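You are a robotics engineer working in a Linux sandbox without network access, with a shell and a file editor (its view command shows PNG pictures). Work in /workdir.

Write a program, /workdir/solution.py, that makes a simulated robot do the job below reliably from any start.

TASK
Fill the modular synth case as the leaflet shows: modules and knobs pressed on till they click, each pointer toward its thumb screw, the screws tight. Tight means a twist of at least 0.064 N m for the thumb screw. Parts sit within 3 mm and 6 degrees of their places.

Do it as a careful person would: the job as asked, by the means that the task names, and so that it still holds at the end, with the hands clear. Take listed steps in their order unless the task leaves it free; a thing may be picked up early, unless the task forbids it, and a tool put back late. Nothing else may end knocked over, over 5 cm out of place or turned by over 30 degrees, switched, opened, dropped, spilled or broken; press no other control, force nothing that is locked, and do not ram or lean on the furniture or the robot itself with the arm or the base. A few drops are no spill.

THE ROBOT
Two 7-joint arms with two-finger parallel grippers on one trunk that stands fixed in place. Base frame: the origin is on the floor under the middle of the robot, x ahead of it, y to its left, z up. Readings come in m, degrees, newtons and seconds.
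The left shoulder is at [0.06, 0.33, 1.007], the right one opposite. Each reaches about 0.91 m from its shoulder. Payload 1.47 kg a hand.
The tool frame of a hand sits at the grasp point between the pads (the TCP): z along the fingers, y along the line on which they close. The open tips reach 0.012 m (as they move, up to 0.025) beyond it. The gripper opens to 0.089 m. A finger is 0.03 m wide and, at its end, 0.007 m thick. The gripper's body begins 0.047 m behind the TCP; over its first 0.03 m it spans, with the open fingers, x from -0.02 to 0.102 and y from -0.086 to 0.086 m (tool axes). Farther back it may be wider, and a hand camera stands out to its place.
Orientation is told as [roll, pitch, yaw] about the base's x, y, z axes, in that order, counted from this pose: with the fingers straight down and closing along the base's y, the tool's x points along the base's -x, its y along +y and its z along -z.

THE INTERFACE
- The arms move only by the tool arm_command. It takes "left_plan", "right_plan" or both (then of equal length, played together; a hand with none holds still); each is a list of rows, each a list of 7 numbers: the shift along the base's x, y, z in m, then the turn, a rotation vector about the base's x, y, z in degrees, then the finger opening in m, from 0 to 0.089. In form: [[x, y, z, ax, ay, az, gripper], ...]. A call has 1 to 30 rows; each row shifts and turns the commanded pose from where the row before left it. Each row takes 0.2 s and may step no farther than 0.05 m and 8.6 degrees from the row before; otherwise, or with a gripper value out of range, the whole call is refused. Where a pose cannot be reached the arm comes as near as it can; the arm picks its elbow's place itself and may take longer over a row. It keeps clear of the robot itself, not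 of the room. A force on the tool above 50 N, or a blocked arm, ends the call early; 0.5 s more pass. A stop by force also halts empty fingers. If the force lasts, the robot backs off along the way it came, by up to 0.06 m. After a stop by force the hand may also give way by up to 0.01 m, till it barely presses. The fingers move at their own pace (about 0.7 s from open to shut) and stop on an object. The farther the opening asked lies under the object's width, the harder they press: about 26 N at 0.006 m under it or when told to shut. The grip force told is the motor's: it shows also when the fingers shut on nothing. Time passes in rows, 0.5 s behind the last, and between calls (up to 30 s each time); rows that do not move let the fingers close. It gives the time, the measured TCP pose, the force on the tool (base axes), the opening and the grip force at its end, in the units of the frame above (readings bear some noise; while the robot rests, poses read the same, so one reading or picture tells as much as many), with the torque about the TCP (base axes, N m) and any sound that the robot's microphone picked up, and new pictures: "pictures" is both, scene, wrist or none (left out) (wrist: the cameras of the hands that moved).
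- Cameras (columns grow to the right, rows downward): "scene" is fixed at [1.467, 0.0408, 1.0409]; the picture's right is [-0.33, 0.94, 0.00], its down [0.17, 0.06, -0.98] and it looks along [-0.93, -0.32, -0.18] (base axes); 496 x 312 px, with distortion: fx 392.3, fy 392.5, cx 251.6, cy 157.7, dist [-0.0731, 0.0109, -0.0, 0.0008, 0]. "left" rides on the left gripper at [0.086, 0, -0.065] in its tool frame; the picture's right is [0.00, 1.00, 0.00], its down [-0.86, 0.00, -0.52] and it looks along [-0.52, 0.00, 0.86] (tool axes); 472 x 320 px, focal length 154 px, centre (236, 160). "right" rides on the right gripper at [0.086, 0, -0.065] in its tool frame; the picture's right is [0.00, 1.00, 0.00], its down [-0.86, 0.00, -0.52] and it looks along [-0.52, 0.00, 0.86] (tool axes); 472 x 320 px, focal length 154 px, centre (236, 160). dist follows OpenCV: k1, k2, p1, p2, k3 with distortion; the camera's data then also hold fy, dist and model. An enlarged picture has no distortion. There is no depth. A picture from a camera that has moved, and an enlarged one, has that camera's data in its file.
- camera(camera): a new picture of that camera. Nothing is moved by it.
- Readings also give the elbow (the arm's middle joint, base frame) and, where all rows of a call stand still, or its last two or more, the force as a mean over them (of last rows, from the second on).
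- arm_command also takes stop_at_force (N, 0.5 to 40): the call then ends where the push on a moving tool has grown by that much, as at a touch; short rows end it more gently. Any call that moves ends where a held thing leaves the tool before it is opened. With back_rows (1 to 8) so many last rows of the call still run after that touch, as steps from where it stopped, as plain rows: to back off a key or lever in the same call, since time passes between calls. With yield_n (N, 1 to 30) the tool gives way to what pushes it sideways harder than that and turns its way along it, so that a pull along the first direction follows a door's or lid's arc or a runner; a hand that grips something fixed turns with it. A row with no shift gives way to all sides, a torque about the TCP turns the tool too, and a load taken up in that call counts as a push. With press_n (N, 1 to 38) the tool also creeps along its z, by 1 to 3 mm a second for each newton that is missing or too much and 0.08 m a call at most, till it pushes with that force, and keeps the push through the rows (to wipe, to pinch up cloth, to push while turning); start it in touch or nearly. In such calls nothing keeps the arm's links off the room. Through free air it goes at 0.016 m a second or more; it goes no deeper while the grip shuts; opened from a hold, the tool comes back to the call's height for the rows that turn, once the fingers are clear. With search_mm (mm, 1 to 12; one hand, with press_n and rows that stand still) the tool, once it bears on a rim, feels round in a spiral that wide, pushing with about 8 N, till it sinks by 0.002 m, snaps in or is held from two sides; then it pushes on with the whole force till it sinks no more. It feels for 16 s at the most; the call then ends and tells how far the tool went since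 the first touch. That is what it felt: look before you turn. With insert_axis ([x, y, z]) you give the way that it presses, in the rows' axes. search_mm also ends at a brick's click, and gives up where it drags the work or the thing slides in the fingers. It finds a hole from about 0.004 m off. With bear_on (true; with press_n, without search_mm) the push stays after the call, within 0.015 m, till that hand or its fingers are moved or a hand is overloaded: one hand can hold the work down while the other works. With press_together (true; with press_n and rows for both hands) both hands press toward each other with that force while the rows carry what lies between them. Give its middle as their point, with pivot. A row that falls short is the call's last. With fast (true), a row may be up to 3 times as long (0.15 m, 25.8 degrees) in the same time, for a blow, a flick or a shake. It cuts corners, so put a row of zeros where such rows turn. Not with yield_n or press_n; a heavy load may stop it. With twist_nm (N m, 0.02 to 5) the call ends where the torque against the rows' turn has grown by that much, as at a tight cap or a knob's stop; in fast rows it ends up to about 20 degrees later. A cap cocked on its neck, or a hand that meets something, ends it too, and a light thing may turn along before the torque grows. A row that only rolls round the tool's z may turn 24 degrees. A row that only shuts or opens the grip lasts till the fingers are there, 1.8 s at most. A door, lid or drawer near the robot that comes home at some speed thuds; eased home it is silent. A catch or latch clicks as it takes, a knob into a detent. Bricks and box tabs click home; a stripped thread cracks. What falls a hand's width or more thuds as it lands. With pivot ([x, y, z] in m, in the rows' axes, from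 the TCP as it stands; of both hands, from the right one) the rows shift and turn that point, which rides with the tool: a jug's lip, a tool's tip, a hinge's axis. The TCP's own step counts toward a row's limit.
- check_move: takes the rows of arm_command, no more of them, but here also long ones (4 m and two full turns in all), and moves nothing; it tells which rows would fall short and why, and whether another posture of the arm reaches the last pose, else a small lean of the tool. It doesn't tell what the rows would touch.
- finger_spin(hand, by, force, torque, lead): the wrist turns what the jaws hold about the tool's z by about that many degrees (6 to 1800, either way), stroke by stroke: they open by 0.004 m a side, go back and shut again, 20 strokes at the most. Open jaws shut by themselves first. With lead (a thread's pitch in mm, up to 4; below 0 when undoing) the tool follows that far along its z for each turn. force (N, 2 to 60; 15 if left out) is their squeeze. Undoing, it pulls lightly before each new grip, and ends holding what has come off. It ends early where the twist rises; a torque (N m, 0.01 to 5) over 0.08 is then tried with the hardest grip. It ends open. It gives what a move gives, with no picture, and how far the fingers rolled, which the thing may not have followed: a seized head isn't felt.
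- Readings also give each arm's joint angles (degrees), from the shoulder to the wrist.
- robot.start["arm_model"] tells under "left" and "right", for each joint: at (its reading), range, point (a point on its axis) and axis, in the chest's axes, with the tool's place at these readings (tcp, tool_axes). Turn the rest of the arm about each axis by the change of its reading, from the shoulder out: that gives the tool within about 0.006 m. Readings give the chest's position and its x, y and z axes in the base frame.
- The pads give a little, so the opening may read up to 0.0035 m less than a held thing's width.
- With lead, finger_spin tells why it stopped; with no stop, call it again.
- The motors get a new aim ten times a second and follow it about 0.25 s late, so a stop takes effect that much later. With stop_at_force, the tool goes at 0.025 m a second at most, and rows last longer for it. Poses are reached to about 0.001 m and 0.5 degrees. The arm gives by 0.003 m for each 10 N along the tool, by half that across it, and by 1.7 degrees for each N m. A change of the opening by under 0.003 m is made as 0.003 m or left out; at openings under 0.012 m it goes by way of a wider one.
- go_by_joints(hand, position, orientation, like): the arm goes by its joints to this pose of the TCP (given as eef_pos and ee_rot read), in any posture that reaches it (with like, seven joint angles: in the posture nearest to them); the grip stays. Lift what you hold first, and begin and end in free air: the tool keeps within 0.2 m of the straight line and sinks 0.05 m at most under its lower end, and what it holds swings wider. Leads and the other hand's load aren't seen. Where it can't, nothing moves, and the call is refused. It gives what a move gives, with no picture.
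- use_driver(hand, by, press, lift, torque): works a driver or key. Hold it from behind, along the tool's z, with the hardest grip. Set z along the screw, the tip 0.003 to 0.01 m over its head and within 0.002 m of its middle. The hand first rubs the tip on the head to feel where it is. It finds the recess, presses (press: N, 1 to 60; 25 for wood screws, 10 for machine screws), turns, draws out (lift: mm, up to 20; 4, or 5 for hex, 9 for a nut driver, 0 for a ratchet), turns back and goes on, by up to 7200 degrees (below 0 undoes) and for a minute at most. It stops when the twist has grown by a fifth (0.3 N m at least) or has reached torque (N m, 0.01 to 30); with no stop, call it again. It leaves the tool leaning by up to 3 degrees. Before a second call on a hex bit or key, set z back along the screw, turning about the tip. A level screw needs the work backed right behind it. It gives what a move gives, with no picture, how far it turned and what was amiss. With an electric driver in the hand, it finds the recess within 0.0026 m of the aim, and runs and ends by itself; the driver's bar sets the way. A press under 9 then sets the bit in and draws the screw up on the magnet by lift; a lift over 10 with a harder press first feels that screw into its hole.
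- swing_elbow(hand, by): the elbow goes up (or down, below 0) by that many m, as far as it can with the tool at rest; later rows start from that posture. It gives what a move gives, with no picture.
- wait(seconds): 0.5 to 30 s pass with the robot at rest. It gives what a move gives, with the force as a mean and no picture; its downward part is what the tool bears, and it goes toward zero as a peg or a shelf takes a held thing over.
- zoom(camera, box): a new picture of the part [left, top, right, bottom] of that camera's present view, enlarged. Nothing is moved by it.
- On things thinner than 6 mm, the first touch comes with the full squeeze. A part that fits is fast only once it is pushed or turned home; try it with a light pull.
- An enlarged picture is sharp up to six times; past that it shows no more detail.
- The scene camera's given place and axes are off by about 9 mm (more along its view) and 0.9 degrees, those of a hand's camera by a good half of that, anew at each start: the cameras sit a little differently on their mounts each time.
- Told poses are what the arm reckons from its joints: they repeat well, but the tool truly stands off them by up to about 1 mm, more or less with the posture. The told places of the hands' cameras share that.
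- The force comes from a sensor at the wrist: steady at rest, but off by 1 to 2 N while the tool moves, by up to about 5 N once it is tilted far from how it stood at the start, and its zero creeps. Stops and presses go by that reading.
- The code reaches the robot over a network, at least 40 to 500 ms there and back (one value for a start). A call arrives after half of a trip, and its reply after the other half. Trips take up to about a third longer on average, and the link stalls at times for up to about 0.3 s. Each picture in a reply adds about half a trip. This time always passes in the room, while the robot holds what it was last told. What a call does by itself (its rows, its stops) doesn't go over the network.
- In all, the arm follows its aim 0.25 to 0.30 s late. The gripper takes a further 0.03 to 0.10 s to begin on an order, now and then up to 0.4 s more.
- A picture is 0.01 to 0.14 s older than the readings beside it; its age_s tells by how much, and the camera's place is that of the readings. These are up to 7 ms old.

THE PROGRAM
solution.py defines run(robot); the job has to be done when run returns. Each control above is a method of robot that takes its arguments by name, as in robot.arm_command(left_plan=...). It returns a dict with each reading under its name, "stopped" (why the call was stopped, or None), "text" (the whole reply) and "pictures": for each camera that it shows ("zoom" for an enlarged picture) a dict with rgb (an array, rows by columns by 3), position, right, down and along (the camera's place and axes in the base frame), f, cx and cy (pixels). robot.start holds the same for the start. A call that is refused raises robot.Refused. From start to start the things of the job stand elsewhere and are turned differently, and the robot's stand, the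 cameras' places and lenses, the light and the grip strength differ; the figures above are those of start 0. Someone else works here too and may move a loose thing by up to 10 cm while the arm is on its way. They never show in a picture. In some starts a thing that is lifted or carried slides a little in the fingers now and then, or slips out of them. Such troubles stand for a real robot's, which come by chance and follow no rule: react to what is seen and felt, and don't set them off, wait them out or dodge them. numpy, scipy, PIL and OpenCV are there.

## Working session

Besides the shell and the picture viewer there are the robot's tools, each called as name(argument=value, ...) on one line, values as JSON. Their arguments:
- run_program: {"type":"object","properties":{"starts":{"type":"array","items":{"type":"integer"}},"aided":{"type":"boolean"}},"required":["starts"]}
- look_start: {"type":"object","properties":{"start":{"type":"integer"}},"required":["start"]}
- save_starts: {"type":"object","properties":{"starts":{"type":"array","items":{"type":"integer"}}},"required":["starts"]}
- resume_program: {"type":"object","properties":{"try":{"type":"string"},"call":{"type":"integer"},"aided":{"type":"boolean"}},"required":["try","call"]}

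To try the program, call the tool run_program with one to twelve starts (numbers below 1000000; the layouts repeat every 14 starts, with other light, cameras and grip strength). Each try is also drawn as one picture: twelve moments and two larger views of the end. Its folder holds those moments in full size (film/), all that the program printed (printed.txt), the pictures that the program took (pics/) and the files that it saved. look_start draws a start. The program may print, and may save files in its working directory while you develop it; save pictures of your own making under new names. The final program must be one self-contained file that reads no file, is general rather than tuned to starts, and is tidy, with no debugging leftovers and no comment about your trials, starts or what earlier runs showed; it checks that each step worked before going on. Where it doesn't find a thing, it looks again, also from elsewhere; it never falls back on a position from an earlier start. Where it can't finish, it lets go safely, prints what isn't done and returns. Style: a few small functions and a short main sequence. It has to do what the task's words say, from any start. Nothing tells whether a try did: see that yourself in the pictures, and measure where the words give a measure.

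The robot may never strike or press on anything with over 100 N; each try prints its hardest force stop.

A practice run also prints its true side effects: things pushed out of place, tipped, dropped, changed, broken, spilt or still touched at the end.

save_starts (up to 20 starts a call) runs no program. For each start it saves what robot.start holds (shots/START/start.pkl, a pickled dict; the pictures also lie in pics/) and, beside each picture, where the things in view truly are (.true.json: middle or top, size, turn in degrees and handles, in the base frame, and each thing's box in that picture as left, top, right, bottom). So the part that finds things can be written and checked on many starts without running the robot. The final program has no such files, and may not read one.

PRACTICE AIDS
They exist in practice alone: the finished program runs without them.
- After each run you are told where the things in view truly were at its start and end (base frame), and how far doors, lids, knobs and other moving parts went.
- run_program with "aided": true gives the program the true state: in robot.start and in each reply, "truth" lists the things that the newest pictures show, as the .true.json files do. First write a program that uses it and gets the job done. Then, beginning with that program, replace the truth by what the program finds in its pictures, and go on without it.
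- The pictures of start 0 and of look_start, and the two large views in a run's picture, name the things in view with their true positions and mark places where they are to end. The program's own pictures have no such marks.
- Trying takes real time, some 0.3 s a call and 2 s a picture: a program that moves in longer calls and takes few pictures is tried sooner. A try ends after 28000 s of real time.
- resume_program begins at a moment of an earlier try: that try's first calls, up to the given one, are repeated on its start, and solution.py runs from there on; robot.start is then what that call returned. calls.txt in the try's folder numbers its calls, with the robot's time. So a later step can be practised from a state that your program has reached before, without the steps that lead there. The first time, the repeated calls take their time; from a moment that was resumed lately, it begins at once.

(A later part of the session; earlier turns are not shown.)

```bash
cd /workdir; cat src/30_arm.py src/35_hand.py src/40_plan.py
```

```text
# ---------------------------------------------------------------- the arm

class Linkage:
    """Forward and inverse kinematics of the right arm, for many postures at once."""

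    def __init__(self, start):
        model = start['arm_model']['right']
        chest = pose(np.multiply(start['chest position'], 1000), np.transpose(start['chest axes']))
        self.at = np.array(model['at'])
        self.points = put(chest, np.multiply(model['point'], 1000))
        self.axes = np.array(model['axis']) @ chest[:3, :3].T
        self.axes /= norm(self.axes, axis=1)[:, None]
        self.tool = chest @ pose(np.multiply(model['tcp'], 1000), np.transpose(model['tool_axes']))
        self.low, self.high = np.clip((np.array(model['range']) + (8, -8)).T, *POSTURE_LIMITS)
        self.shoulder = self.points[0]

    def forward(self, q):
        """The tool's poses, and the joints' places and axes."""
        T, points, axes = np.tile(np.eye(4), (len(q), 1, 1)), [], []
        for point, axis, angle in zip(self.points, self.axes, (q - self.at).T):
            points.append(T[:, :3, :3] @ point + T[:, :3, 3])
            axes.append(T[:, :3, :3] @ axis)
            T[:, :3, :3] = T[:, :3, :3] @ Rotation.from_rotvec(angle[:, None] * axis, degrees=True).as_matrix()
            T[:, :3, 3] = points[-1] - T[:, :3, :3] @ point
        return T @ self.tool, np.stack(points, 1), np.stack(axes, 1)

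    def solve(self, goals, q=None):
        """Postures for the tool poses, near q or else with the elbow up, and whether they reach them."""
        rounds = 30 if q is None else 12
        q = self.guess(goals) if q is None else np.array(np.broadcast_to(q, (len(goals), 7)))
        for left in range(rounds, -1, -1):
            T, points, axes = self.forward(q)
            error = gap(T, goals) * (1, 1, 1, 4, 4, 4)
            if not left:
                return q, norm(error, axis=1) < .5
            J = np.concatenate([np.cross(axes, T[:, None, :3, 3] - points) * np.pi / 180, 4 * axes], 2)
            push = (J @ error[..., None])[..., 0]
            J[((q <= self.low) & (push < 0)) | ((q >= self.high) & (push > 0))] = 0
            relax = -q * (0, 0, .15, 0, .03, 0, 0) * (left > 12)
            rest = error[..., None] - J.transpose(0, 2, 1) @ relax[..., None]
            step = relax + (J @ np.linalg.solve(J.transpose(0, 2, 1) @ J + .03 * np.eye(6), rest))[..., 0]
            q = np.clip(q + step / np.maximum(1, abs(step).max(1, keepdims=True) / 15), self.low, self.high)

    def guess(self, goals):
        """Rough postures, from the place of the wrist."""
        wrist = goals[:, :3, 3] - 247 * goals[:, :3, 2] - self.shoulder
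        azimuth, distance = heading(wrist.T), norm(wrist, axis=1)
        bend = 2 * np.degrees(np.arccos(np.clip((distance + 76 * goals[:, 2, 2]) / 649, .3, .98)))
        q = np.zeros((len(goals), 7))
        q[:, 0], q[:, 3] = azimuth, bend + 23
        q[:, 1] = 80 - np.degrees(np.arcsin(wrist[:, 2] / distance)) - .55 * bend
        q[:, 5] = 180 - q[:, 1] - q[:, 3]
        T, _, axes = self.forward(q)
        forearm, hinge = axes[:, 4], axes[:, 5]
        side, ahead = ((goals[:, :3, 2] * v).sum(1) for v in (hinge, np.cross(hinge, forearm)))
        sign = np.where((ahead < -abs(side) - .05) & (ahead > -.6), -1, 1)
        q[:, 4] = np.degrees(np.arctan2(sign * side, sign * ahead + .2))
        q[:, 5] = sign * np.degrees(np.arccos(np.clip((goals[:, :3, 2] * forearm).sum(1), -1, 1)))
        T, _, axes = self.forward(q)
        q[:, 6] = (gap(T, goals)[:, 3:] * axes[:, 6]).sum(1)
        return np.clip(q, self.low, self.high)


class Arm:
    """The right arm: its readings, its plain moves, its camera and what it knows of the things around it."""

    def __init__(self, robot):
        self.robot, self.linkage, self.sounds = robot, Linkage(robot.start), ''
        self.read(robot.start)
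        self.lens = lens = robot.start['pictures']['right']
        axes = Rotation.from_matrix(np.transpose([lens['right'], lens['down'], lens['along']])).as_matrix()
        self.mount = inv(self.tool) @ pose(np.multiply(lens['position'], 1000), axes)
        self.asked, self.failures = WIDEST, 0
        self.places, self.bases, self.fast = {}, {}, set()
        self.held = self.grasp = self.origin = self.white = self.grid = self.bench = None

    def read(self, reply):
        axes = Rotation.from_euler('xyz', reply['right_ee_rot'], degrees=True).as_matrix() * (-1, 1, -1)
        self.tool = pose(np.multiply(reply['right_eef_pos'], 1000), axes)
        self.opening = reply['right_gripper_width'] * 1000
        self.joints = np.array(reply['right_joint angles'])
        self.sounds += str(reply.get('heard') or '')
        return reply

    def do(self, control, **arguments):
        try:
            return self.read(getattr(self.robot, control)(**arguments))
        except self.robot.Refused as refusal:
            raise Trouble(f'{control} was refused: {refusal}')

    def follow(self, *path, pace=45, rest=0, **options):
        """Goes straight from pose to pose, and gives the last reply."""
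        rows = []
        for A, B in zip((self.tool, *path), path):
            d = gap(A, B)
            n = int(max(norm(d[:3]) / pace, norm(d[3:]) / min(8, pace))) + 1
            rows += [[*d[:3] / n / 1000, *d[3:] / n, self.asked / 1000]] * n
        rows += [[0] * 6 + [self.asked / 1000]] * rest
        for i in range(0, len(rows), 30):
            reply = self.do('arm_command', right_plan=np.array(rows[i:i + 30]).tolist(), **options)
            if reply['stopped']:
                break
        return reply

    def grip(self, opening):
        self.asked = opening
        self.follow(rest=1)

    def view(self, point, radius):
        """A picture that is enlarged to a ball round the point."""
        p = put(inv(self.tool @ self.mount), point)
        size, f = np.array(self.lens['rgb'].shape[1::-1]), self.lens['f']
        half = size / 2 * np.clip(2 * f * radius * norm(p) / p[2] ** 2 / size[1], 1 / 6, 1)
        middle = np.clip(p[:2] / p[2] * f + (self.lens['cx'], self.lens['cy']), half, size - half)
        picture = self.robot.zoom(camera='right', box=[*(middle - half).tolist(), *(middle + half).tolist()])
        return View(picture['pictures']['zoom'], self.tool @ self.mount, (hand_shape(round(self.opening, 1)), self.tool))

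    def things(self, *but):
        return [(SHAPES[name], T) for name, T in self.places.items() if name not in (self.held, *but)]

    def riders(self, name):
        """The things that sit on a thing, and those that sit on them."""
        return [rider for child, base in self.bases.items() if base == name for rider in (child, *self.riders(child))]

    def note(self, name, T):
        """Records the new place of a thing and of its riders."""
        for rider in self.riders(name):
            self.places[rider] = T @ inv(self.places[name]) @ self.places[rider]
        self.places[name] = T

    def outline(self, opening, load):
        """The frames and half sizes of the boxes round the hand and its load, and their corners, in the tool's axes."""
        parts = [(hand_shape(round(opening)), np.eye(4)), (WRIST, np.eye(4)), *([load] if load else [])]
        return [np.vstack(v) for v in zip(*((T @ shape.frames, shape.halves, put(T, shape.corners)) for shape, T in parts))]

    def load(self):
        return self.held and (SHAPES[self.held], inv(self.grasp))

    def cruise(self):
        """A height above the table that is clear of everything on it."""
        tops = [put(self.places[name], SHAPES[name].corners)[:, 2].max() for name in LOOSE if name in self.places and name != self.held]
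        return max([0, *tops - self.places['table'][2, 3] - 60]) + 85

    def raised(self, tools, height=None):
        """The tool poses, lifted till the hand and its load are at a height above the table, or pass over everything."""
        tools = np.array(tools)
        lowest = (tools[:, 2, :3] @ self.outline(self.asked, self.load())[2].T).min(1)
        tools[:, 2, 3] = np.maximum(tools[:, 2, 3], self.places['table'][2, 3] + (height or self.cruise()) - lowest)
        return tools

    def room(self, tools, q, opening, things, load=None):
        """The least gap between the things and the arm, at each tool pose with its posture."""
        frames, halves, _ = self.outline(opening, load)
        reached, joints, axes = self.linkage.forward(q)
        links = np.tile(np.eye(4), (len(q), 4, 1, 1))
        elbow, wrist = joints[:, 3] - 75 * axes[:, 3], joints[:, 5] + tools[:, :3, 3] - reached[:, :3, 3]
        links[..., :3, 3] = np.stack([elbow, (elbow + wrist) / 2, wrist, wrist - 50 * axes[:, 5] - 20 * axes[:, 4]], 1)
        frames = np.concatenate([tools[:, None] @ frames, links], 1)
        return separation(frames, np.vstack([halves, np.full((4, 3), 52)]), things)

    def rate(self, tools, opening, things):
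        """The room at each tool pose, far below zero where it or the way down to it is out of reach, and the postures."""
        room = np.full(len(tools), -99.)
        if not len(tools):
            return room, np.zeros((0, 7))
        high = self.raised(tools)
        high[:, 2, 3] = np.maximum(high[:, 2, 3], tools[:, 2, 3] + 90)
        q, good = self.linkage.solve(tools)
        if good.any():
            above, reached = self.linkage.solve(high[good], q[good])
            gaps = np.minimum(self.room(tools[good], q[good], opening, things), self.room(high[good], above, opening, things))
            room[good] = np.where(reached, gaps, -99)
        return room, q

    def move(self, *path, **options):
        stopped = self.follow(*path, **options)['stopped']
        if stopped:
            raise Trouble(f'a move was {stopped}')

    def settle(self, goal):
        for _ in range(3):
            self.move(goal, pace=8, rest=2, stop_at_force=10)
            if near(self.tool, goal, .7, .5):
                return
        if not near(self.tool, goal, 2.5, 1.5):
            raise Trouble('the hand did not get to its place')

    def skimming(self, path, q):
        """The path at the least heights that leave room, so that a load cannot fall far."""
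        levels = np.array([self.raised(shift(z=-999) @ path, height) for height in np.linspace(self.cruise(), 25, 7)])
        roomy = [self.room(level, q, self.opening, self.things(), self.load()) > 15 for level in levels[1:]]
        return levels[-maximum_filter1d(-np.cumprod(roomy, 0).sum(0), 3), range(len(path))]

    def route(self, goal):
        """Tool poses and postures along the short way of the joints to the goal, or round by the middle, high enough to be free."""
        (end,), _ = self.linkage.solve(self.raised([goal]))
        steps = max(abs(end - self.joints).max() / 7, norm(gap(self.tool, goal)[:2]) / (18 if self.held else 40))
        t = np.linspace(0, 1, int(steps) + 3)[:, None]
        detour = np.r_[MIDDLE_POSTURE - (self.joints + end)[:6] / 2, 0]
        for share in (0, .4, .8, 1.2):
            q = self.joints + t * (end - self.joints) + share * 4 * t * (1 - t) * detour
            path = self.raised([self.tool, *self.linkage.forward(q[1:-1])[0], goal])
            room = self.room(path, q, self.opening, self.things(), self.load())
            if room.min() > min(12, room[0] - 2, room[-1] - 2):
                return self.skimming(path, q) if self.held else path, q
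        raise Trouble('there is no free way')

    def untwist(self, tool, posture):
        """Sets the posture right where the arm has strayed from it far, or toward the wall, on its way to the tool pose."""
        (posture,), _ = self.linkage.solve(tool[None], posture)
        room, planned = self.room(np.array([tool, tool]), np.array([self.joints, posture]), self.opening, self.things(*LOOSE))
        if abs(self.joints - posture).max() > 25 or room < min(planned - 6, 20):
            angles = Rotation.from_matrix(tool[:3, :3] * (-1, 1, -1)).as_euler('xyz', degrees=True)
            with suppress(Trouble):
                self.do('go_by_joints', hand='right', position=(tool[:3, 3] / 1000).tolist(), orientation=angles.tolist(), like=posture.tolist())

    def travel(self, goal):
        """Rises and goes, leg by leg, till the tool is at or over the goal."""
        path, q = self.route(goal)
        if not near(self.tool, path[0], 3, 1):
            self.move(path[0], pace=20 if self.held else 45)
        for leg in np.array_split(range(1, len(path)), 1 + abs(np.diff(q, axis=0)).max(1).sum() // 40):
            self.move(*path[leg], rest=2)
            self.untwist(path[leg[-1]], q[leg[-1]])
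        if not near(self.tool, path[-1], 5, 3):
            raise Trouble('the hand did not get to its place')


# ---------------------------------------------------------------- choosing grasps

def faces(name):
    """Where the pads may take a thing: how firmly, a frame with y across them, half sizes along its x and z, and the width."""
    handle, ends = shift(0, -20, 42), turn(X, 90) @ turn(Y, -90)
    if name in BAYS:
        return [(1, handle, 13, 10, 12), (1, handle @ turn(Z, 90), 6, 10, 26), (1, shift(0, 12, 16) @ turn(X, 90), 17, 20, 32)]
    if name in KNOBS:
        return [(1, shift(z=8.5), 1, 8.5, 20), (.6, shift(z=8.5) @ ends, 5, 5, 17)]
    return [(1, shift(z=6.5), 1, 5.5, 16), (.3, shift(z=2.5) @ ends, 2, 2, 21)]


def face_grasps(name, face, half_x, half_z, width):
    """For each slant of the fingers, the grasps that cover most of a face and keep off the thing and what it rests on."""
    spots = np.array(list(product(np.linspace(-half_x, half_x, 9), [0], np.linspace(-half_z, half_z, 12), [1])))
    hand, tip, floors = hand_shape(width + GAPE), finger_tip(width), np.array([np.eye(4), *rests(name, True)])[:, 2]
    offsets = np.array([shift(x, 0, z - tip) for x, z in product(range(-20, 21), range(-4, 19))])
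    ends = np.c_[hand.corners, np.ones(len(hand.corners))][hand.corners[:, 2] > 10]
    for slant in range(-140, 141, 5) if name in BAYS else range(-180, 1 if half_x == 1 else 180, 10):
        tools = face @ turn(Y, slant) @ DOWN @ offsets
        x, _, z, _ = (inv(tools) @ face @ spots.T).transpose(1, 0, 2)
        cover = ((abs(x) < 13.5) & (z < tip - 2)).mean(1)
        cover *= separation(tools[:, None] @ hand.frames[:6], hand.halves[:6], [(SHAPES[name], np.eye(4))]) > 2.5
        worth = cover - .002 * np.hypot(x.mean(1), z.mean(1) - tip + 9)
        heights = (floors @ tools @ ends.T).min(2).T
        clear = np.vstack([heights > 2.4, heights > (0 if name in SCREWS else 2.4)])
        sides = [True, x.mean(1) > 10, x.mean(1) < -10][:3 if name not in BAYS and slant % 90 == 0 else 1]
        for k in {np.argmax(worth * a * b * side) for a in clear for b in clear for side in sides}:
            if cover[k] > .3:
                yield tools[k], cover[k] / (1 + (x[k].mean() / 14) ** 2)


@cache
def grasps(name):
    """The tool's poses in the frame of a thing, with the width and the firmness of each; a round face is taken from all sides."""
    found = [(turn(Z, spin) @ tool @ turn(Z, flip), width, firmness * cover)
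             for firmness, face, half_x, half_z, width in faces(name) for tool, cover in face_grasps(name, face, half_x, half_z, width)
             for spin in range(0, 360 if half_x == 1 else 1, 15 if name in KNOBS else 30) for flip in (0, 180)]
    return [np.array(column) for column in zip(*found)]


def strain(arm, name, places, things, usable=True):
    """How awkward each grasp is with the thing at each of the places; infinite where it cannot be used."""
    tools, widths, firmness = grasps(name)
    tools = np.array(places)[:, None] @ tools
    tilt = np.degrees(np.arccos(-tools[..., 2, 2].clip(-1, 1)))
    cost = np.full(tilt.shape, np.inf)
    for width in set(widths):
        tried = usable & (widths == width) & (tilt < 86) & (abs(tools[..., 2, 1]) < (.7 if name in BAYS else .2))
        distinct, index = np.unique(tools[tried].round(4), axis=0, return_inverse=True)
        room, q = (v[index] for v in arm.rate(distinct, width + GAPE, things))
        cramp = (abs(q[:, [2, 4, 6]] / (100, 100, 150)) ** 2).sum(1) + (40 / q[:, 3]) ** 4 + np.exp(-abs(q[:, 5]) / 12)
        cost[tried] = np.where(room > 1.2, 3 / room.clip(1, 12) + cramp, np.inf)
    return cost + (tilt / 45) ** 2 + 1 / firmness + arm.failures * np.random.default_rng(arm.failures).random(cost.shape)


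def free_spot(arm, name, shunned=()):
    """The roomiest place that is handy to the arm and lies among the things, so on the table."""
    grid = level_grid(arm.grid.mean((0, 1)), (330, 440), 15).reshape(-1, 3)
    grid = grid[(grid[:, :2] @ arm.bench[:, :2].T + arm.bench[:, 2]).max(1) < -.6 * SHAPES[name].radius]
    frames = np.array([[shift(*point + 8 * Z)] for point in grid])
    room = separation(frames, np.ones((1, 3)), [*arm.things(name, 'table'), *shunned])
    distance = norm((grid - arm.linkage.shoulder)[:, :2], axis=1)
    return shift(*grid[np.argmax(np.minimum(room - SHAPES[name].radius, 60) - .3 * abs(distance - 540))])


def stages(arm, name, shunned=()):
    """Where a thing may be put down to take it anew, in its usual way first: (what it rests on, its pose on that)."""
    spot = inv(arm.places['table']) @ free_spot(arm, name, shunned)
    return [('table', spot @ turn(Z, yaw) @ rest) for rest in rests(name, True) for yaw in range(0, 360, 30)]


def plan(arm, name, goals, usable=True):
    """The grasp and the seat for the next carry toward a goal, which takes a usable grasp, and whether that seat is a goal."""
    def costs(seats, usable=True):
        return strain(arm, name, [arm.places[base] @ T for base, T in seats], arm.things(name), usable)

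    taking = strain(arm, name, [arm.places[name]], arm.things(name))[0]
    seats, onward, staging = goals, costs(goals, usable & np.isfinite(taking)), None
    for _ in range(4 * np.isfinite(taking).any()):
        seat, grasp = np.unravel_index(np.argmin(taking + onward), onward.shape)
        if np.isfinite(taking[grasp] + onward[seat, grasp]):
            return grasp, seats[seat], seats is goals
        if staging is None:
            seats, onward = stages(arm, name), costs(goals, usable)
            staging = costs(seats)
            if np.isinf(onward).all():
                raise Trouble(f'the place for the {name} is out of reach')
        onward = staging + (staging + onward.min(0)).min(1, keepdims=True)


def fingertip_pose(arm, name):
    """The pose of the shut hand with its lowest edge on the top of a thing, and the posture for it."""
    body = put(arm.places[name] @ SHAPES[name].frames[0], block(*SHAPES[name].halves[0]))
    spot = np.r_[body.mean(0)[:2] + 10 * (name in BAYS) * arm.places[name][:2, 1], body[:, 2].max()]
    slants = product(range(20, 65, 5), [0]) if name in BAYS else product(range(0, 45, 5), (0, 45, -45, 90))
    tools = np.array([lean(heading(spot - arm.linkage.shoulder), tilt, roll) for tilt, roll in slants])
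    for tool in tools:
        tips = put(tool, hand_shape(0).corners)
        tool[:3, 3] = spot - tips[tips[:, 2] < tips[:, 2].min() + .5].mean(0)
    room, q = arm.rate(tools, 0, arm.things(name))
    if room.max() < 2:
        raise Trouble(f'the {name} is out of reach')
    best = np.argmax((room > 2) * np.minimum(q[:, 3], 45))
    return tools[best], q[best]


def plan_tow(arm, name):
    """Where the finger tips take a thing, and the shift that draws it, or rolls it, to a roomier and handier place."""
    shape, T, others = SHAPES[name], arm.places[name], arm.things(name, 'table')
    tool, q = fingertip_pose(arm, name)
    ways = np.array([shift(*way) for length in range(10, 70 if name in BAYS else 30, 5) for way in circle(0, 0, 0, length)])
    room = arm.room(ways @ shift(z=-3) @ tool, np.tile(q, (len(ways), 1)), 0, others)
    room = np.minimum(room + 3, separation(ways[:, None] @ T @ shape.frames, shape.halves, others))
    squeeze = np.minimum.accumulate(room.reshape(-1, 24).clip(None, 4)).ravel()
    ways = ways[:, :3, 3]
    ends = ways + put(T, shape.middle)
    crowd = hidden((ends[:, None] + circle(0, 0, 0, 24)).reshape(-1, 3), 1e5 * Z, others).reshape(-1, 24).mean(1)
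    skid = (name not in BAYS) * abs(ways @ T[:3, 2]) / norm(ways, axis=1)
    distance = norm((ends - arm.linkage.shoulder)[:, :2], axis=1)
    return tool, ways[np.argmax(10 * squeeze - 100 * crowd - 60 * skid ** 2 - .2 * abs(distance - 540) + .1 * norm(ways, axis=1))]


def axial_grasps(name, most):
    """Which grasps slant from the axis of a round thing by no more than that, and have it as near the pads' middle as may be."""
    things = inv(grasps(name)[0])
    slant = np.degrees(np.arccos(-things[:, 2, 2].clip(-1, 1)))
    return (slant < most) & (abs((things @ (0, 0, 8, 1))[:, 0]) < 1.5 + slant / 2)


def holes_handy(arm, cases, reach):
    """Whether the upright hand can turn all screws with the case at each of the poses."""
    holes = cases[:, None] @ np.array([shift(x, SCREW_Y, 40) for x in BAYS.values()])
    clear = separation(holes, np.ones((3, 3)), [(SHAPES['leaflet'], arm.places['leaflet'])]) > 45
    return clear & (norm(holes[..., :2, 3] - arm.linkage.shoulder[:2], axis=2).max(1) < reach)


def plan_slide(arm):
    """The poses along the easiest slide of the case that makes its holes handy, and the small things in its way."""
    lengths, rates = np.arange(0, 300, 8), np.array([0, .15, -.15, .3, -.3, .5, -.5])
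    ways = np.array([[[shift(*put(turn(Z, a), d * X)) @ arm.places['case'] @ turn(Z, rate * d) for d in lengths]
                      for rate in rates] for a in range(0, 360, 10)])
    cases, size = ways.reshape(-1, 4, 4), ways.shape[:3]
    cost = np.where(holes_handy(arm, cases, SPIN_REACH - 14).reshape(size), lengths * (1 + 3 * abs(rates[:, None])), np.inf)
    swept = {}
    for name in set(arm.places) - set(arm.bases) - {'case', 'table', 'wall', 'fence'}:
        gaps = separation(cases[:, None] @ shift(z=22), np.array([[119, 69, 22]]), [(SHAPES[name], arm.places[name])]).reshape(size)
        swept[name] = np.logical_or.accumulate(gaps < np.minimum(12, gaps[..., :1] - .5), 2)
        cost[swept[name]] += 150 if SHAPES[name].radius < 30 else np.inf
    a, rate, end = best = np.unravel_index(cost.argmin(), size)
    if np.isinf(cost[best]):
        raise Trouble('there is no room to draw the case nearer')
    return ways[a, rate, :end + 1], [name for name in swept if swept[name][best]]
```

```bash
cd /workdir; cat src/45_look.py src/60_main.py
```

```text
# ---------------------------------------------------------------- looking

SURVEY = ((21, 480, 10, (-30, 12)), (3, 480, 10, (-30, 12)), (3, 660, 35, (15,)), (21, 660, 35, (15,)), (39, 660, 35, (15,)),
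          (39, 480, 10, (-20, 12)))
TOPS = np.array([0, 16, 39.7])
ON_LEVEL, IN_PLACE = (3, 3, .5, .01, .01, 5), (1, 1, .2, .01, .01, 2)
SLIDES = ((0, 0), (3, 0), (6, 0), (0, 7), (0, -7), (4, 12), (4, -12))


def overhead(arm, azimuth, radius, tilt):
    """A pose of the tool above everything that stands on the table."""
    return shift(*arm.linkage.shoulder) @ turn(Z, azimuth) @ shift(radius, 0, 55) @ lean(0, tilt)


def survey(arm):
    """Pictures of the whole workplace."""
    views = []
    for azimuth, radius, tilt, aims in SURVEY:
        arm.travel(overhead(arm, azimuth, radius, tilt))
        views += [arm.view((arm.tool @ arm.mount)[:3, 3] + put(turn(Z, azimuth), (aim, 0, -100)), 43) for aim in aims]
    return views


def finger_views(arm):
    """Pictures of the open and of the nearly shut fingers."""
    arm.travel(shift(*arm.linkage.shoulder) @ turn(Z, 45) @ shift(700, 0, -40) @ lean(20, 45))
    arm.grip(WIDEST)
    views = [arm.view(put(arm.tool, (0, y, 4)), 19) for y in (-44, 44)]
    arm.grip(20)
    arm.follow(rest=2)
    views.append(arm.view(put(arm.tool, (0, 0, 19)), 21))
    arm.grip(WIDEST)
    return views


def calibrate(arm, fingers, views, names=()):
    """Corrects the camera's place on the hand, by the fingers and by some things in the views; gives how much higher those are."""
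    def scene(x):
        things = [(SHAPES[name], arm.places[name] @ twist(np.r_[u, v, x[6], 0, 0, yaw])) for name, (u, v, yaw) in zip(names, x[7:].reshape(-1, 3))]
        sights = [(view, *view.hand, []) for view in fingers] + [(view, *thing, [view.hand]) for view in views for thing in things]
        return [(view, shape, view.camera @ inv(view.camera @ twist(x[:6])) @ T, others) for view, shape, T, others in sights]

    reaches = (4, 3, 2, 1.5, 1, .6, .4) if names else (12, 8, 8, 4, 4, 2, 2, 1, 1, .5, .5, .3)
    x, share = align(scene, [5, 5, 5, .4, .4, .4] + [3] * (1 + 3 * len(names)), reaches)
    if share < .35:
        raise Trouble('the camera could not be calibrated')
    arm.mount = arm.mount @ twist(x[:6])
    for view in (*fingers, *views):
        view.camera = view.camera @ twist(x[:6])
    return x[6]


def open_cells(arm, name, grid):
    """The cells on which the middle of a thing may rest: within reach, on a wide top, and clear of all but much smaller things."""
    others = [thing for thing in arm.things(name, *arm.riders(name)) if thing[0].radius > .6 * SHAPES[name].radius]
    borne = hidden(grid.reshape(-1, 3) - 4 * Z, 1e5 * Z, [thing for thing in others if thing[0].radius > 30])
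    covered = hidden(grid.reshape(-1, 3) + 3 * Z, 1e5 * Z, others).reshape(grid.shape[:2])
    margin = 1 + 2 * int(6 / norm(grid[0, 1] - grid[0, 0]))
    covered = cv2.dilate(covered.astype(np.uint8), np.ones((margin, margin))) > 0
    return borne.reshape(covered.shape) & ~covered & (norm((grid - arm.linkage.shoulder)[..., :2], axis=2) < 930)


def pointed(view, T):
    """The pose of a knob, turned about its axis till its pointer lies on the spoke of its top that stands out most."""
    spokes = np.stack([circle(0, 0, 17, radius, 120) for radius in range(3, 9)], 1)
    colours = view.sample(view.pixels(put(T, spokes))).mean(1)
    narrow, wide = (gaussian_filter1d(colours, width, axis=0, mode='wrap') for width in (2, 8))
    return T @ turn(Z, 3 * norm(narrow - wide, axis=1).argmax() - 90)


def best_fit(arm, name, starts, views, spread=ON_LEVEL, axes=np.eye(4)):
    """The pose that fits best, of those reached from the starts, and the share of its edges that agree."""
    riders, fits = arm.riders(name), []
    parts = [(SHAPES[name], np.eye(4)), *((SHAPES[rider], SEATS[rider][1]) for rider in riders if rider in BAYS)]
    reaches = (2, 1.5, 1, .6) if SHAPES[name].radius < 30 else (4, 3, 2, 1.5, 1, 1)[2 * (name in arm.bases):]
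    around = arm.things(name, *riders, 'table', 'wall', 'fence') + [(SHAPES[n], arm.tool @ inv(arm.grasp)) for n in {arm.held} - {None, name}]
    for T in starts:
        others = around + [(SHAPES[n], T @ inv(arm.places[name]) @ arm.places[n]) for n in riders if n not in BAYS]
        fits.append(fit(parts, T, views, others, spread, reaches, axes))
        if name in KNOBS and T[2, 2] > .9:
            fits.append(fit(parts, pointed(views[0], fits[-1][0]), views, others, spread, reaches, axes))
    fits.append((None, 0))
    return fits[np.argmax([share + .03 * (rank == 0) for rank, (_, share) in enumerate(fits)])]


def sightings(arm, name, chart, ways, most, apart=25, free=True):
    """The best scores and poses of a thing in a chart; the case and the block look alike from both ends."""
    found = list(islice(chart.candidates(SHAPES[name], ways, free & open_cells(arm, name, chart.grid), apart), most))
    if name in ('case', 'block'):
        found = [(score, T @ turn(Z, flip)) for score, T in found[:1] for flip in (0, 180)]
    if name == 'block' and name in arm.places:
        found = [(score, T) for score, T in found if T[:3, 0] @ arm.places[name][:3, 0] > 0]
    return found


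def ranked(arm, name, views, found):
    """The poses of the sightings, the likeliest first; a screw is too small for its edges to be told in a survey."""
    worth = [score * (1 if name in SCREWS else best_fit(arm, name, [T], views)[1] ** 2) for score, T in found]
    return [found[k][1] for k in np.argsort(worth)[::-1]]


def take_stock(arm, views, names):
    """Finds things that rest on the table, roughly."""
    chart = Chart(views, arm.grid, arm.white)
    for name in names:
        found = sightings(arm, name, chart, rests(name)[:3 if name in BAYS else 1], 1 if name == 'leaflet' else 10)
        if not found:
            raise Trouble(f'the {name} was not found')
        T = ranked(arm, name, views, found)[0]
        arm.places[name] = best_fit(arm, name, [T], views)[0] if name == 'case' else T


def find_table(arm, views):
    """Finds the table's height, at which the views of the case agree best."""
    def sharpness(z):
        grid = level_grid(np.r_[arm.places['case'][:2, 3], z], (150, 150), 2.5)
        return Chart(views, grid, arm.white).match(SHAPES['case'], np.eye(4))[0].max()

    arm.grid[..., 2] = arm.places['table'][2, 3] = rough = rough_height(views, arm.grid)
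    take_stock(arm, views, ['case'])
    arm.grid[..., 2] = arm.places['table'][2, 3] = max(rough + np.arange(-28, 29, 4), key=sharpness)


def close_view(arm, name, side=0):
    """Goes to where the camera looks down on a thing, from some side, and takes a picture of it, if it can get there."""
    shape = SHAPES[name]
    middle = put(arm.places[name], shape.middle)
    azimuth, back = heading(middle - arm.linkage.shoulder), shift(-40, 0, -110 - shape.radius / 3)
    tools = arm.raised([shift(*middle) @ lean(azimuth + a, tilt, side) @ back for tilt in (15, 0, 30, -15, 45, 60) for a in (0, -45)])
    q, good = arm.linkage.solve(tools)
    good &= arm.room(tools, q, arm.opening, arm.things()) > 15
    if good.any():
        roomy = arm.room(tools, q, arm.opening, arm.things(*LOOSE, 'table')) > 40
        arm.travel(tools[np.argmax(good * (1 + 2 * roomy + (q[:, 3] < 155)))])
        return arm.view(middle, shape.radius + 20)


def refit(arm, name, view):
    """Corrects the recorded place of a thing by a view, which has to show it, or the case that it sits in, there."""
    T, share = best_fit(arm, name, [arm.places[name]], [view], IN_PLACE)
    if share > .55:
        arm.note(name, T)
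    elif arm.bases.get(name) == 'case':
        refit(arm, 'case', view)
    else:
        raise Trouble(f'the {name} is no longer where it was')


def recognise(arm, name, view):
    """The pose near its recorded place at which a close view shows a thing best, and the share of its edges that agree."""
    shape, T = SHAPES[name], arm.places[name]
    if name in arm.bases:
        return best_fit(arm, name, [T], [view], IN_PLACE)
    tops = arm.grid[0, 0, 2] + TOPS
    middle = np.r_[put(T, shape.middle)[:2], tops[np.argmin(abs(tops - put(T, shape.corners)[:, 2].min()))]]
    chart = Chart([view], level_grid(middle, [shape.radius + 25] * 2, 1 if shape.radius < 30 else 2), arm.white)
    found = [s for way in rests(name) for s in sightings(arm, name, chart, [way], 4, shape.radius / 12, norm(chart.grid - middle, axis=2) < 30)]
    return best_fit(arm, name, [*(start for _, start in sorted(found, key=lambda s: -s[0])), T], [view])


def tumbled(arm, name, views):
    """The like for a thing that may lie on others or lean on them, by views from two sides."""
    shape, T = SHAPES[name], arm.places[name]
    size, starts = shape.radius / 7, [T]
    ways = rests(name) + [resting(shape, turn(X, tilt)) for tilt in (-35, 35)]
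    for top, view in product(arm.grid[0, 0, 2] + np.arange(0, 40, 13), views):
        chart = Chart([view], level_grid(np.r_[put(T, shape.middle)[:2], top], [shape.radius + 25] * 2, 1 if size < 4 else 3), arm.white)
        starts += [start for _, start in islice(chart.candidates(shape, ways, True, size), 2)]
    spread = (size, size, 10, 20, 20, 10)
    starts = np.array([fit([(shape, np.eye(4))], start, views, [], spread, size * np.array([1.5, 1, 1, .7, .5]))[0] for start in starts])
    touching = abs(separation(starts[:, None] @ shape.frames, shape.halves, arm.things(name))) < 7
    return best_fit(arm, name, starts[touching], views, spread)


def inspections(arm, name):
    """The fits of a thing near its recorded place: by a close view from one side, from another, and by both."""
    views = []
    for view in filter(None, (close_view(arm, name, side) for side in (0, 60))):
        views.append(view)
        yield recognise(arm, name, view)
    if len(views) == 2 and name in (*BAYS, *KNOBS) and name not in arm.bases:
        yield tumbled(arm, name, views)


def confirm(arm, name, guesses, sure, fair=.6):
    """Whether a thing is near one of the guessed poses; has a close look at each till it is sure."""
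    best, found = arm.places[name], False
    for guess in guesses:
        arm.note(name, guess)
        for T, share in inspections(arm, name):
            if share > sure:
                arm.note(name, T)
                return True
            if share > fair:
                best, fair, found = T, share, True
    arm.note(name, best)
    return found


def guesses(arm, name):
    """Where a loose thing may be: at its recorded place, else at the likeliest spots on the table and on top of the other things."""
    yield arm.places[name]
    views, found = survey(arm), []
    for top in TOPS[:1 if name in ('case', 'block') else 3]:
        found += sightings(arm, name, Chart(views, arm.grid + top * Z, arm.white), rests(name), 8)
    yield from ranked(arm, name, views, found)[:5]


def locate(arm, name):
    """Measures the place of a thing, and searches for it where it is not."""
    if name in arm.bases:
        if confirm(arm, name, [arm.places[name]], .55):
            return
        locate(arm, arm.bases[name])
        if confirm(arm, name, [arm.places[name]], .55):
            return
        del arm.bases[name]
    if not confirm(arm, name, guesses(arm, name), .7):
        raise Trouble(f'the {name} was not found')


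def check_hold(arm):
    """Measures how the held thing sits in the fingers; it may have sagged or swung between the pads."""
    shape, T = SHAPES[arm.held], arm.tool @ inv(arm.grasp)
    view = arm.view(put(T, shape.middle), shape.radius + 8)
    pads = arm.tool @ shift(z=18)
    starts = [shift(z=-sag) @ pads @ turn(Y, swing) @ inv(pads) @ T for sag, swing in SLIDES]
    spread = (.2, .3, 3, 1, 2, 3) if arm.held in KNOBS else (3, .3, 3, 1.5, 8, 3)
    T, share = best_fit(arm, arm.held, starts, [view], spread, turn(Z, heading(pads[:3, 1]) - 90))
    if share < .5:
        raise Trouble(f'the {arm.held} does not sit well in the fingers')
    arm.grasp = inv(T) @ arm.tool

# ---------------------------------------------------------------- the job

def park(arm):
    """Takes the left hand out of the way, and the right one up over the table."""
    step = (np.array([.35, .45, 1.1]) - arm.robot.start['left_eef_pos']) / 16
    arm.do('arm_command', left_plan=[[*step.tolist(), 0, 0, 0, WIDEST / 1000]] * 16)
    arm.follow(pose(overhead(arm, 21, 480, 10)[:3, 3], arm.tool[:3, :3]))


def get_ready(arm):
    """Calibrates the camera, and finds the table and what stands on it."""
    shoulder = arm.linkage.shoulder
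    arm.places = {'table': shift(z=shoulder[2] - 80)}
    fingers, views = finger_views(arm), survey(arm)
    calibrate(arm, fingers, views)
    arm.white, arm.grid = white_of(views), level_grid(shoulder + (620, 170, 0), (330, 440), 2.5)
    find_table(arm, views)
    for _ in range(2):
        arm.places = {'table': arm.places['table']}
        take_stock(arm, views, ['leaflet'])
        arm.places['wall'] = shift(*arm.places['leaflet'][:3, 3]) @ turn(Z, 90 * round(heading(arm.places['leaflet'][:, 0]) / 90))
        arm.places['fence'] = arm.places['wall'] @ rests('leaflet')[0]
        take_stock(arm, views, LOOSE)
        arm.grid[..., 2] = arm.places['table'][2, 3] = arm.places['case'][2, 3] + calibrate(arm, fingers, views, ('case', 'block'))
    arm.bench = ConvexHull(np.vstack([put(arm.places[name], SHAPES[name].corners) for name in LOOSE])[:, :2]).equations


def insist(arm, step, *arguments):
    """Does a step, and does it anew after a trouble."""
    for arm.failures in range(7):
        try:
            if arm.failures:
                recover(arm)
            return step(arm, *arguments)
        except Trouble as trouble:
            last = trouble
    raise last


def mount(arm, name):
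    """Puts a part in its seat, unless it is fast there already, and checks it."""
    if name not in arm.fast:
        (fasten if name in SCREWS else snap_on)(arm, name)
        arm.fast.add(name)
    if not sits_well(arm, name):
        arm.fast.remove(name)
        raise Trouble(f'the {name} does not sit well')


def stand_screws(arm):
    """Stands the screws in the block; one that cannot be got at now is left till the others are out of its way."""
    for name in SCREWS:
        try:
            insist(arm, stand, name)
        except Trouble:
            insist(arm, recover)


def withdraw(arm):
    """Puts down what is still held and takes the hand up, clear of everything."""
    with suppress(Trouble):
        recover(arm)
    with suppress(Trouble):
        if arm.held:
            lower(arm, shift(z=-arm.cruise()) @ arm.tool)
            let_go(arm)
        arm.travel(overhead(arm, 21, 480, 10))


def run(robot):
    arm = Arm(robot)
    try:
        park(arm)
        insist(arm, get_ready)
        for name in BAYS:
            insist(arm, mount, name)
        stand_screws(arm)
        insist(arm, bring_case)
        for name in (*sorted(SCREWS, key=lambda name: name not in arm.bases), *KNOBS):
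            insist(arm, mount, name)
    except Trouble as trouble:
        print(f'Stopped, as {trouble}. Not done:', ', '.join(name for name in SEATS if name not in arm.fast))
    withdraw(arm)
```

```bash
cd /workdir; cat src/50_skills.py; cat dev/t9.py dev/trace.py; pgrep -af t9.py
```

```text
# ---------------------------------------------------------------- handling

def lower(arm, goal, force=3):
    """Goes gently to a pose, and gives how far short of it a touch stopped the hand."""
    stopped = arm.follow(goal, pace=5, rest=2, stop_at_force=force)['stopped']
    if stopped and arm.held and arm.opening < 5:
        raise Trouble(f'the {arm.held} slipped out')
    return norm(gap(arm.tool, goal)[:3]) if stopped else 0


def take(arm, name, grasp):
    """Takes hold of a thing, after a last look at it from just above."""
    tool, width, _ = (column[grasp] for column in grasps(name))
    across = (arm.places[name] @ tool)[:3, 1]
    above = shift(*35 * (Z - across[2] * across)) @ arm.places[name] @ tool
    arm.travel(above)
    arm.grip(width + GAPE)
    arm.settle(above)
    refit(arm, name, arm.view(put(arm.places[name], SHAPES[name].middle), SHAPES[name].radius + 10))
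    feel = 2.5 * (name in SCREWS and name not in arm.bases)
    if lower(arm, shift(z=-feel) @ arm.places[name] @ tool) > 2.5 + feel:
        raise Trouble(f'the hand met something on its way to the {name}')
    arm.grip(0)
    if not -4.5 < arm.opening - width < 2:
        raise Trouble(f'the fingers did not get the {name}')
    arm.held, arm.grasp = name, tool


def let_go(arm):
    """Eases the arm, opens the fingers a little and rises."""
    arm.follow(rest=3, yield_n=2)
    arm.held = None
    arm.grip(min(arm.opening + GAPE, WIDEST))
    arm.follow(shift(z=25) @ arm.tool, pace=10)


def release(arm, base):
    """Leaves the held thing where it is, resting on the base."""
    arm.note(arm.held, arm.tool @ inv(arm.grasp))
    if base != 'table':
        arm.bases[arm.held] = base
    let_go(arm)


def hover(arm, base, seat):
    """Brings the held thing over its seat, looks at both, and gives the tool's pose for having it in the seat."""
    above = shift(z=48 if arm.held in BAYS else 24)
    arm.travel(arm.places[base] @ seat @ arm.grasp)
    check_hold(arm)
    arm.settle(above @ arm.places[base] @ seat @ arm.grasp)
    if base != 'table':
        refit(arm, base, arm.view(put(arm.places[base], SHAPES[base].middle), SHAPES[base].radius))
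        check_hold(arm)
    goal = arm.places[base] @ seat @ arm.grasp
    arm.settle(above @ goal)
    return goal


def set_down(arm, goal):
    """Puts the held thing on the table."""
    if lower(arm, shift(z=-4) @ goal) > 12:
        raise Trouble(f'the {arm.held} did not get down on the table')
    release(arm, 'table')


def tow(arm, name):
    """Draws a thing that no grasp reaches to a better place, with the finger tips on its top."""
    tool, way = plan_tow(arm, name)
    arm.travel(tool)
    arm.grip(0)
    arm.settle(shift(z=12) @ tool)
    if not lower(arm, shift(z=-8) @ tool):
        raise Trouble(f'the fingers missed the {name}')
    arm.follow(shift(z=-3) @ arm.tool, shift(*way - 3 * Z) @ arm.tool, pace=4, stop_at_force=20)
    arm.note(name, shift(*way * .6) @ arm.places[name])
    let_go(arm)


def deliver(arm, name, goals, usable=True):
    """Takes a thing, setting it down and taking it anew as needed, till it hangs over a goal; gives the tool's pose there."""
    for _ in range(6):
        locate(arm, name)
        carry = plan(arm, name, goals, usable)
        if not carry:
            tow(arm, name)
            continue
        grasp, (base, seat), last = carry
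        take(arm, name, grasp)
        arm.origin = arm.bases.pop(name, 'table')
        arm.move(shift(z=15) @ arm.tool, pace=5)
        goal = hover(arm, base, seat)
        if last:
            return goal
        set_down(arm, goal)
    raise Trouble(f'the {name} was taken anew too often')


def feel(arm, force):
    """Feels round with the held thing till it sinks into its hole."""
    arm.follow(rest=2, press_n=force, search_mm=3, insert_axis=[0, 0, -1])


def recover(arm):
    """After a trouble: puts what is still held back where it was taken, or notes where it fell, and gets clear."""
    arm.follow(rest=2)
    name = arm.held
    if name and name not in arm.bases and arm.opening > 5:
        arm.move(shift(z=15) @ arm.tool, pace=5)
        arm.travel(arm.places[name] @ arm.grasp)
        lower(arm, shift(z=-4) @ arm.places[name] @ arm.grasp)
        return release(arm, arm.origin)
    if name and name not in arm.bases:
        fall = np.array([shift(z=-depth) @ arm.tool @ inv(arm.grasp) for depth in range(200)])
        arm.note(name, fall[np.argmax(separation(fall[:, None] @ SHAPES[name].frames, SHAPES[name].halves, arm.things()) < 3)])
    let_go(arm)


# ---------------------------------------------------------------- the steps of the job

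def press(arm, force):
    arm.follow(shift(z=-45) @ arm.tool, pace=4, stop_at_force=force)


def clicked(arm):
    return arm.sounds.rfind('snap') > arm.sounds.rfind('pop')


def snap_on(arm, name):
    """Presses a module into its bay, or a knob on its shaft, till it clicks."""
    base, seat = SEATS[name]
    locate(arm, 'case')
    goal = deliver(arm, name, [(base, seat)], name in BAYS or axial_grasps(name, 25))
    arm.sounds = ''
    on_rim = lower(arm, goal) > (18 if name in BAYS else 8.5)
    for force in (25, 32):
        if on_rim:
            feel(arm, force)
        if not clicked(arm):
            press(arm, force)
        on_rim = not clicked(arm)
    if 'snap' in arm.sounds:
        release(arm, base)
    if not clicked(arm):
        raise Trouble(f'the {name} did not click')


def sits_well(arm, name):
    """Looks whether a part is in its seat and, unless it is a screw, turned the right way."""
    base, seat = SEATS[name]
    locate(arm, 'case')
    arm.note(name, arm.places[base] @ seat)
    arm.bases[name] = base
    locate(arm, name)
    return near(arm.places[name], arm.places[base] @ seat, 4, 181 if name in SCREWS else 4)


def stand(arm, name):
    """Stands a screw in a free hole of the block, the farthest first, so that it can be taken from above."""
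    locate(arm, 'block')
    taken = [put(inv(arm.places['block']) @ arm.places[other], (0, 0, 0))[0] for other in arm.riders('block')]
    holes = [shift(x, 0, 16) for x in (-36, 0, 36) if all(abs(x - other) > 18 for other in taken)]
    holes.sort(key=lambda hole: -norm((arm.places['block'] @ hole)[:3, 3] - arm.linkage.shoulder))
    hole = holes[arm.failures // 2 % len(holes)]
    goal = deliver(arm, name, [('block', hole @ shift(z=-3) @ turn(Z, a) @ turn(Y, 5) @ shift(z=4)) for a in range(0, 360, 15)])
    if lower(arm, goal) > 3:
        raise Trouble(f'the {name} did not get into the block')
    release(arm, 'block')
    arm.note(name, arm.places['block'] @ hole)


def bring_case(arm):
    """Draws the case by a module's handle till the upright hand reaches all screw holes."""
    for _ in range(6):
        locate(arm, 'case')
        if holes_handy(arm, arm.places['case'][None], SPIN_REACH)[0]:
            return
        way, blockers = plan_slide(arm)
        for name in blockers:
            set_down(arm, deliver(arm, name, stages(arm, name, [(SHAPES['case'], T) for T in way[::-2]])[:12]))
        seat = inv(way[0]) @ arm.places['noise']
        cost = strain(arm, 'noise', way[:1] @ seat, arm.things('noise'))
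        cost += strain(arm, 'noise', way[-1:] @ seat, arm.things('case', *arm.riders('case')))
        if np.isinf(cost.min()):
            raise Trouble('no grasp draws the case')
        take(arm, 'noise', cost.argmin())
        arm.move(*way[1:] @ inv(way[0]) @ arm.tool, pace=9, rest=3)
        arm.note('case', arm.tool @ inv(arm.grasp) @ inv(seat))
        arm.follow(rest=3, yield_n=2)
        press(arm, 25)
        let_go(arm)
    raise Trouble('the case did not come near enough')


def catches(arm):
    """Gives the held screw a first turn, and tries by a light pull whether the thread has taken it."""
    arm.follow(arm.tool @ inv(arm.grasp) @ turn(Z, -50) @ arm.grasp, rest=1)
    before = arm.tool
    arm.follow(shift(z=12) @ before, pace=1.5, stop_at_force=4)
    return gap(before, arm.tool)[2] < 1.5


def fasten(arm, name):
    """Screws a thumb screw into its module till it is tight."""
    base, seat = SEATS[name]
    if arm.bases.get(name) != 'block':
        stand(arm, name)
    locate(arm, 'case')
    goal = deliver(arm, name, [(base, seat @ turn(Z, a)) for a in range(0, 360, 30)], axial_grasps(name, 1))
    for missed in range(3):
        if lower(arm, goal) > 7 or missed:
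            feel(arm, 8)
        if catches(arm):
            break
        arm.settle(shift(z=14) @ goal)
    else:
        raise Trouble(f'the {name} did not find its thread')
    for _ in range(5):
        stopped = arm.do('finger_spin', hand='right', by=1800, lead=.7, torque=.1)['stopped']
        if 'rose to the torque' in str(stopped):
            arm.asked = arm.opening
            return release(arm, base)
        if arm.opening < 5:
            break
    raise Trouble(f'the {name} did not get tight')
from t6 import *
import re
part=int(sys.argv[1]);seen=set()
G=get_ready.__globals__
for d in sorted(glob.glob('/workdir/runs/0*_start*'))[::-1]:
    run,s=map(int,re.findall(r'\d+',d))
    if not os.path.exists(f"/workdir/shots/{s}") or run<15 or run in(18,21,22) or s in seen or s%2!=part: continue
    seen.add(s);t=time.time()
    arm,fingers,views=raw_views(run,s)
    G['finger_views']=lambda arm:fingers;G['survey']=lambda arm:views
    get_ready(arm)
    P=places_of(truths(s))
    err={n:min(norm(gap(arm.places[n]@shift(*SHAPES[n].middle),P[m]@shift(*SHAPES[n].middle))[:2]) for m in (SCREWS if n in SCREWS else [n]) if m in P) for n in (*LOOSE,'leaflet') if n in arm.places and n in P}
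    print(run,s,round(arm.grid[0,0,2],1),{n:round(e) for n,e in err.items() if e>6},round(time.time()-t),flush=True)


# ---- development tracing
import time as _time, traceback as _tb, pickle as _pickle
np.set_printoptions(precision=1, suppress=True, linewidth=220)
_S = dict(n=0, calls=0, clock=0, log=[], ims=[])
def _say(*a): _S['log'].append(f"[{_S['calls']} t{_S['clock']:.0f}] " + ' '.join(str(v) for v in a))
class _Robot:
    def __init__(s, r): s._r = r; s.start = r.start; s.Refused = r.Refused
    def __getattr__(s, k):
        f = getattr(s._r, k)
        def g(**a):
            _S['calls'] += 1
            arm = _S.get('arm')
            if k == 'go_by_joints' and 'leaflet' in arm.places:
                q = np.linspace(arm.joints, a['like'], 15); P = arm.linkage.forward(q)[0]
                _say('  SWING', arm.joints.round(), np.round(a['like']), 'dev', norm(P[:, :3, 3] - arm.tool[:3, 3], axis=1).max().round(), 'room', arm.room(P, q, arm.opening, arm.things(), arm.load()).min().round(), 'leaf', arm.room(P, q, arm.opening, arm.things(*LOOSE, 'table')).min().round())
                a0 = dict(a)
            r = f(**a); _S['clock'] = r.get('clock', _S['clock'])
            opts = {n: v for n, v in a.items() if 'plan' not in n and k != 'go_by_joints'}
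            if k != 'zoom' and (r.get('stopped') or r.get('heard') or k != 'arm_command' or 'press_n' in a or 'yield_n' in a or max(map(abs, r['right_contact_force'])) > 5):
                _say('  *', k, opts, '| stop:', (r.get('stopped') or '').replace('(right hand)', '').replace('the force on the tool changed by as much as was asked', 'touch').split('; the commanded')[0], '| heard:', r.get('heard'), 'F', r.get('right_contact_force'), 'T', r.get('right_torque'), 'p', r.get('right_eef_pos'), 'w', r.get('right_gripper_width'), 'q', r.get('right_joint angles'),
                     {n: v for n, v in r.items() if not n.startswith(('left', 'right', 'chest', 'stopped')) and n not in ('text', 'pictures', 'clock', 'stopped', 'heard', 'truth')})
            return r
        return g
def _wrap(name):
    f = globals()[name]
    def g(arm, *a, **k):
        _say(name, *[v if isinstance(v, (str, int, float, np.integer)) else '' for v in a], 'q', arm.joints.round())
        try: return f(arm, *a, **k)
        except Trouble as e:
            if not hasattr(e, 'told'): _say('!! TROUBLE', e); e.told = 1; _S.setdefault('troubles', []).append(f"[{_S['calls']}] {str(e).replace('(right hand)', '').split('; the comm')[0]}")
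            raise
    globals()[name] = g
for _n in ('survey', 'locate', 'set_down', 'let_go', 'snap_on', 'fasten', 'stand', 'bring_case', 'tow', 'recover', 'sits_well'):
    if _n in globals(): _wrap(_n)
_best_fit = best_fit
def best_fit(arm, name, starts, views, *a, **k):
    T, share = _best_fit(arm, name, starts, views, *a, **k)
    ref = arm.tool @ inv(arm.grasp) if name == arm.held else arm.places.get(name)
    _S['n'] += 1
    if T is None: _say('  fit', _S['n'], name, 'no candidate')
    else: _say('  fit', _S['n'], name, 'held' * (name == arm.held), f'{share:.2f}', put(T, SHAPES[name].middle), 'd', '' if ref is None else gap(ref @ shift(*SHAPES[name].middle), T @ shift(*SHAPES[name].middle)))
    if len(views) == 1:
        v = views[0]; im = np.ascontiguousarray(v.rgb.astype(np.uint8))
        if T is not None:
            for u, w in v.pixels(put(T, outline(SHAPES[name], T, v.camera[:3, 3], [v.hand])[:, 0])):
                if abs(u) < 3000 and abs(w) < 3000: cv2.circle(im, (int(u * 8), int(w * 8)), 7, (255, 0, 255), -1, cv2.LINE_AA, 3)
        cv2.putText(im, f"{_S['n']} {name} {share:.2f}", (4, 16), 0, .55, (255, 255, 0), 2)
        _S['ims'].append(dict(n=_S['n'], name=name, jpg=cv2.imencode('.jpg', im[..., ::-1])[1], raw=cv2.imencode('.jpg', v.rgb.astype(np.uint8)[..., ::-1], [1, 95])[1], f=v.f, centre=v.centre, camera=v.camera, tool=arm.tool, opening=arm.opening,
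                              T=T, starts=list(starts), args=a, places=dict(arm.places), held=arm.held, grasp=arm.grasp, white=arm.white, share=share))
    return T, share
_plan = plan
def plan(arm, name, goals, *a, **k):
    t = _time.time()
    r = _plan(arm, name, goals, *a, **k)
    if not r: _say('plan', name, 'none'); return r
    g, (base, seat), last = r
    G, w, c = [v[g] for v in grasps(name)]; A = arm.places[name] @ G; B = arm.places[base] @ seat @ G
    tl = lambda T: round(np.degrees(np.arccos(np.clip(-T[2, 2], -1, 1))))
    _say('plan', name, f'w{w:.0f} c{c:.2f} t{tl(A)}@{heading(A[:3,2]):.0f} > t{tl(B)}@{heading(B[:3,2]):.0f}', base, B[:3, 3], last, f'{_time.time() - t:.1f}s')
    return r
_Arm = Arm
class Arm(_Arm):
    def __init__(s, r): super().__init__(r); _S['arm'] = s
_survey = survey
def survey(arm):
    views = _survey(arm)
    _S.setdefault('surveys', []).append(dict(call=_S['calls'], views=views))
    return views
_sits_well = sits_well
def sits_well(arm, name):
    r = _sits_well(arm, name); b, S = SEATS[name]
    _S.setdefault('seats', {})[name] = gap(arm.places[b] @ S, arm.places[name])[[0, 1, 5]].round(1).tolist()
    return r
def _post(arm): pass
_run = run
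def run(robot):
    try: _run(_Robot(robot)); _post(_S['arm'])
    except Exception as e:
        _say(_tb.format_exc()); print('EXC', repr(e)[:200])
    print(_S.get('seats'))
    print('troubles:', _S.get('troubles'), 'clock', _S['clock'], 'calls', _S['calls'])
    open('trace.txt', 'w').write('\n'.join(_S['log']) + '\n')
    _pickle.dump(_S['ims'], open('ims.pkl', 'wb'))
    _pickle.dump([dict(call=s['call'], views=[dict(raw=cv2.imencode('.jpg', v.rgb.astype(np.uint8)[..., ::-1], [1, 95])[1], f=v.f, centre=v.centre, camera=v.camera, tool=v.hand[1], opening=88) for v in s['views']]) for s in _S.get('surveys', [])], open('surveys.pkl', 'wb'))
```

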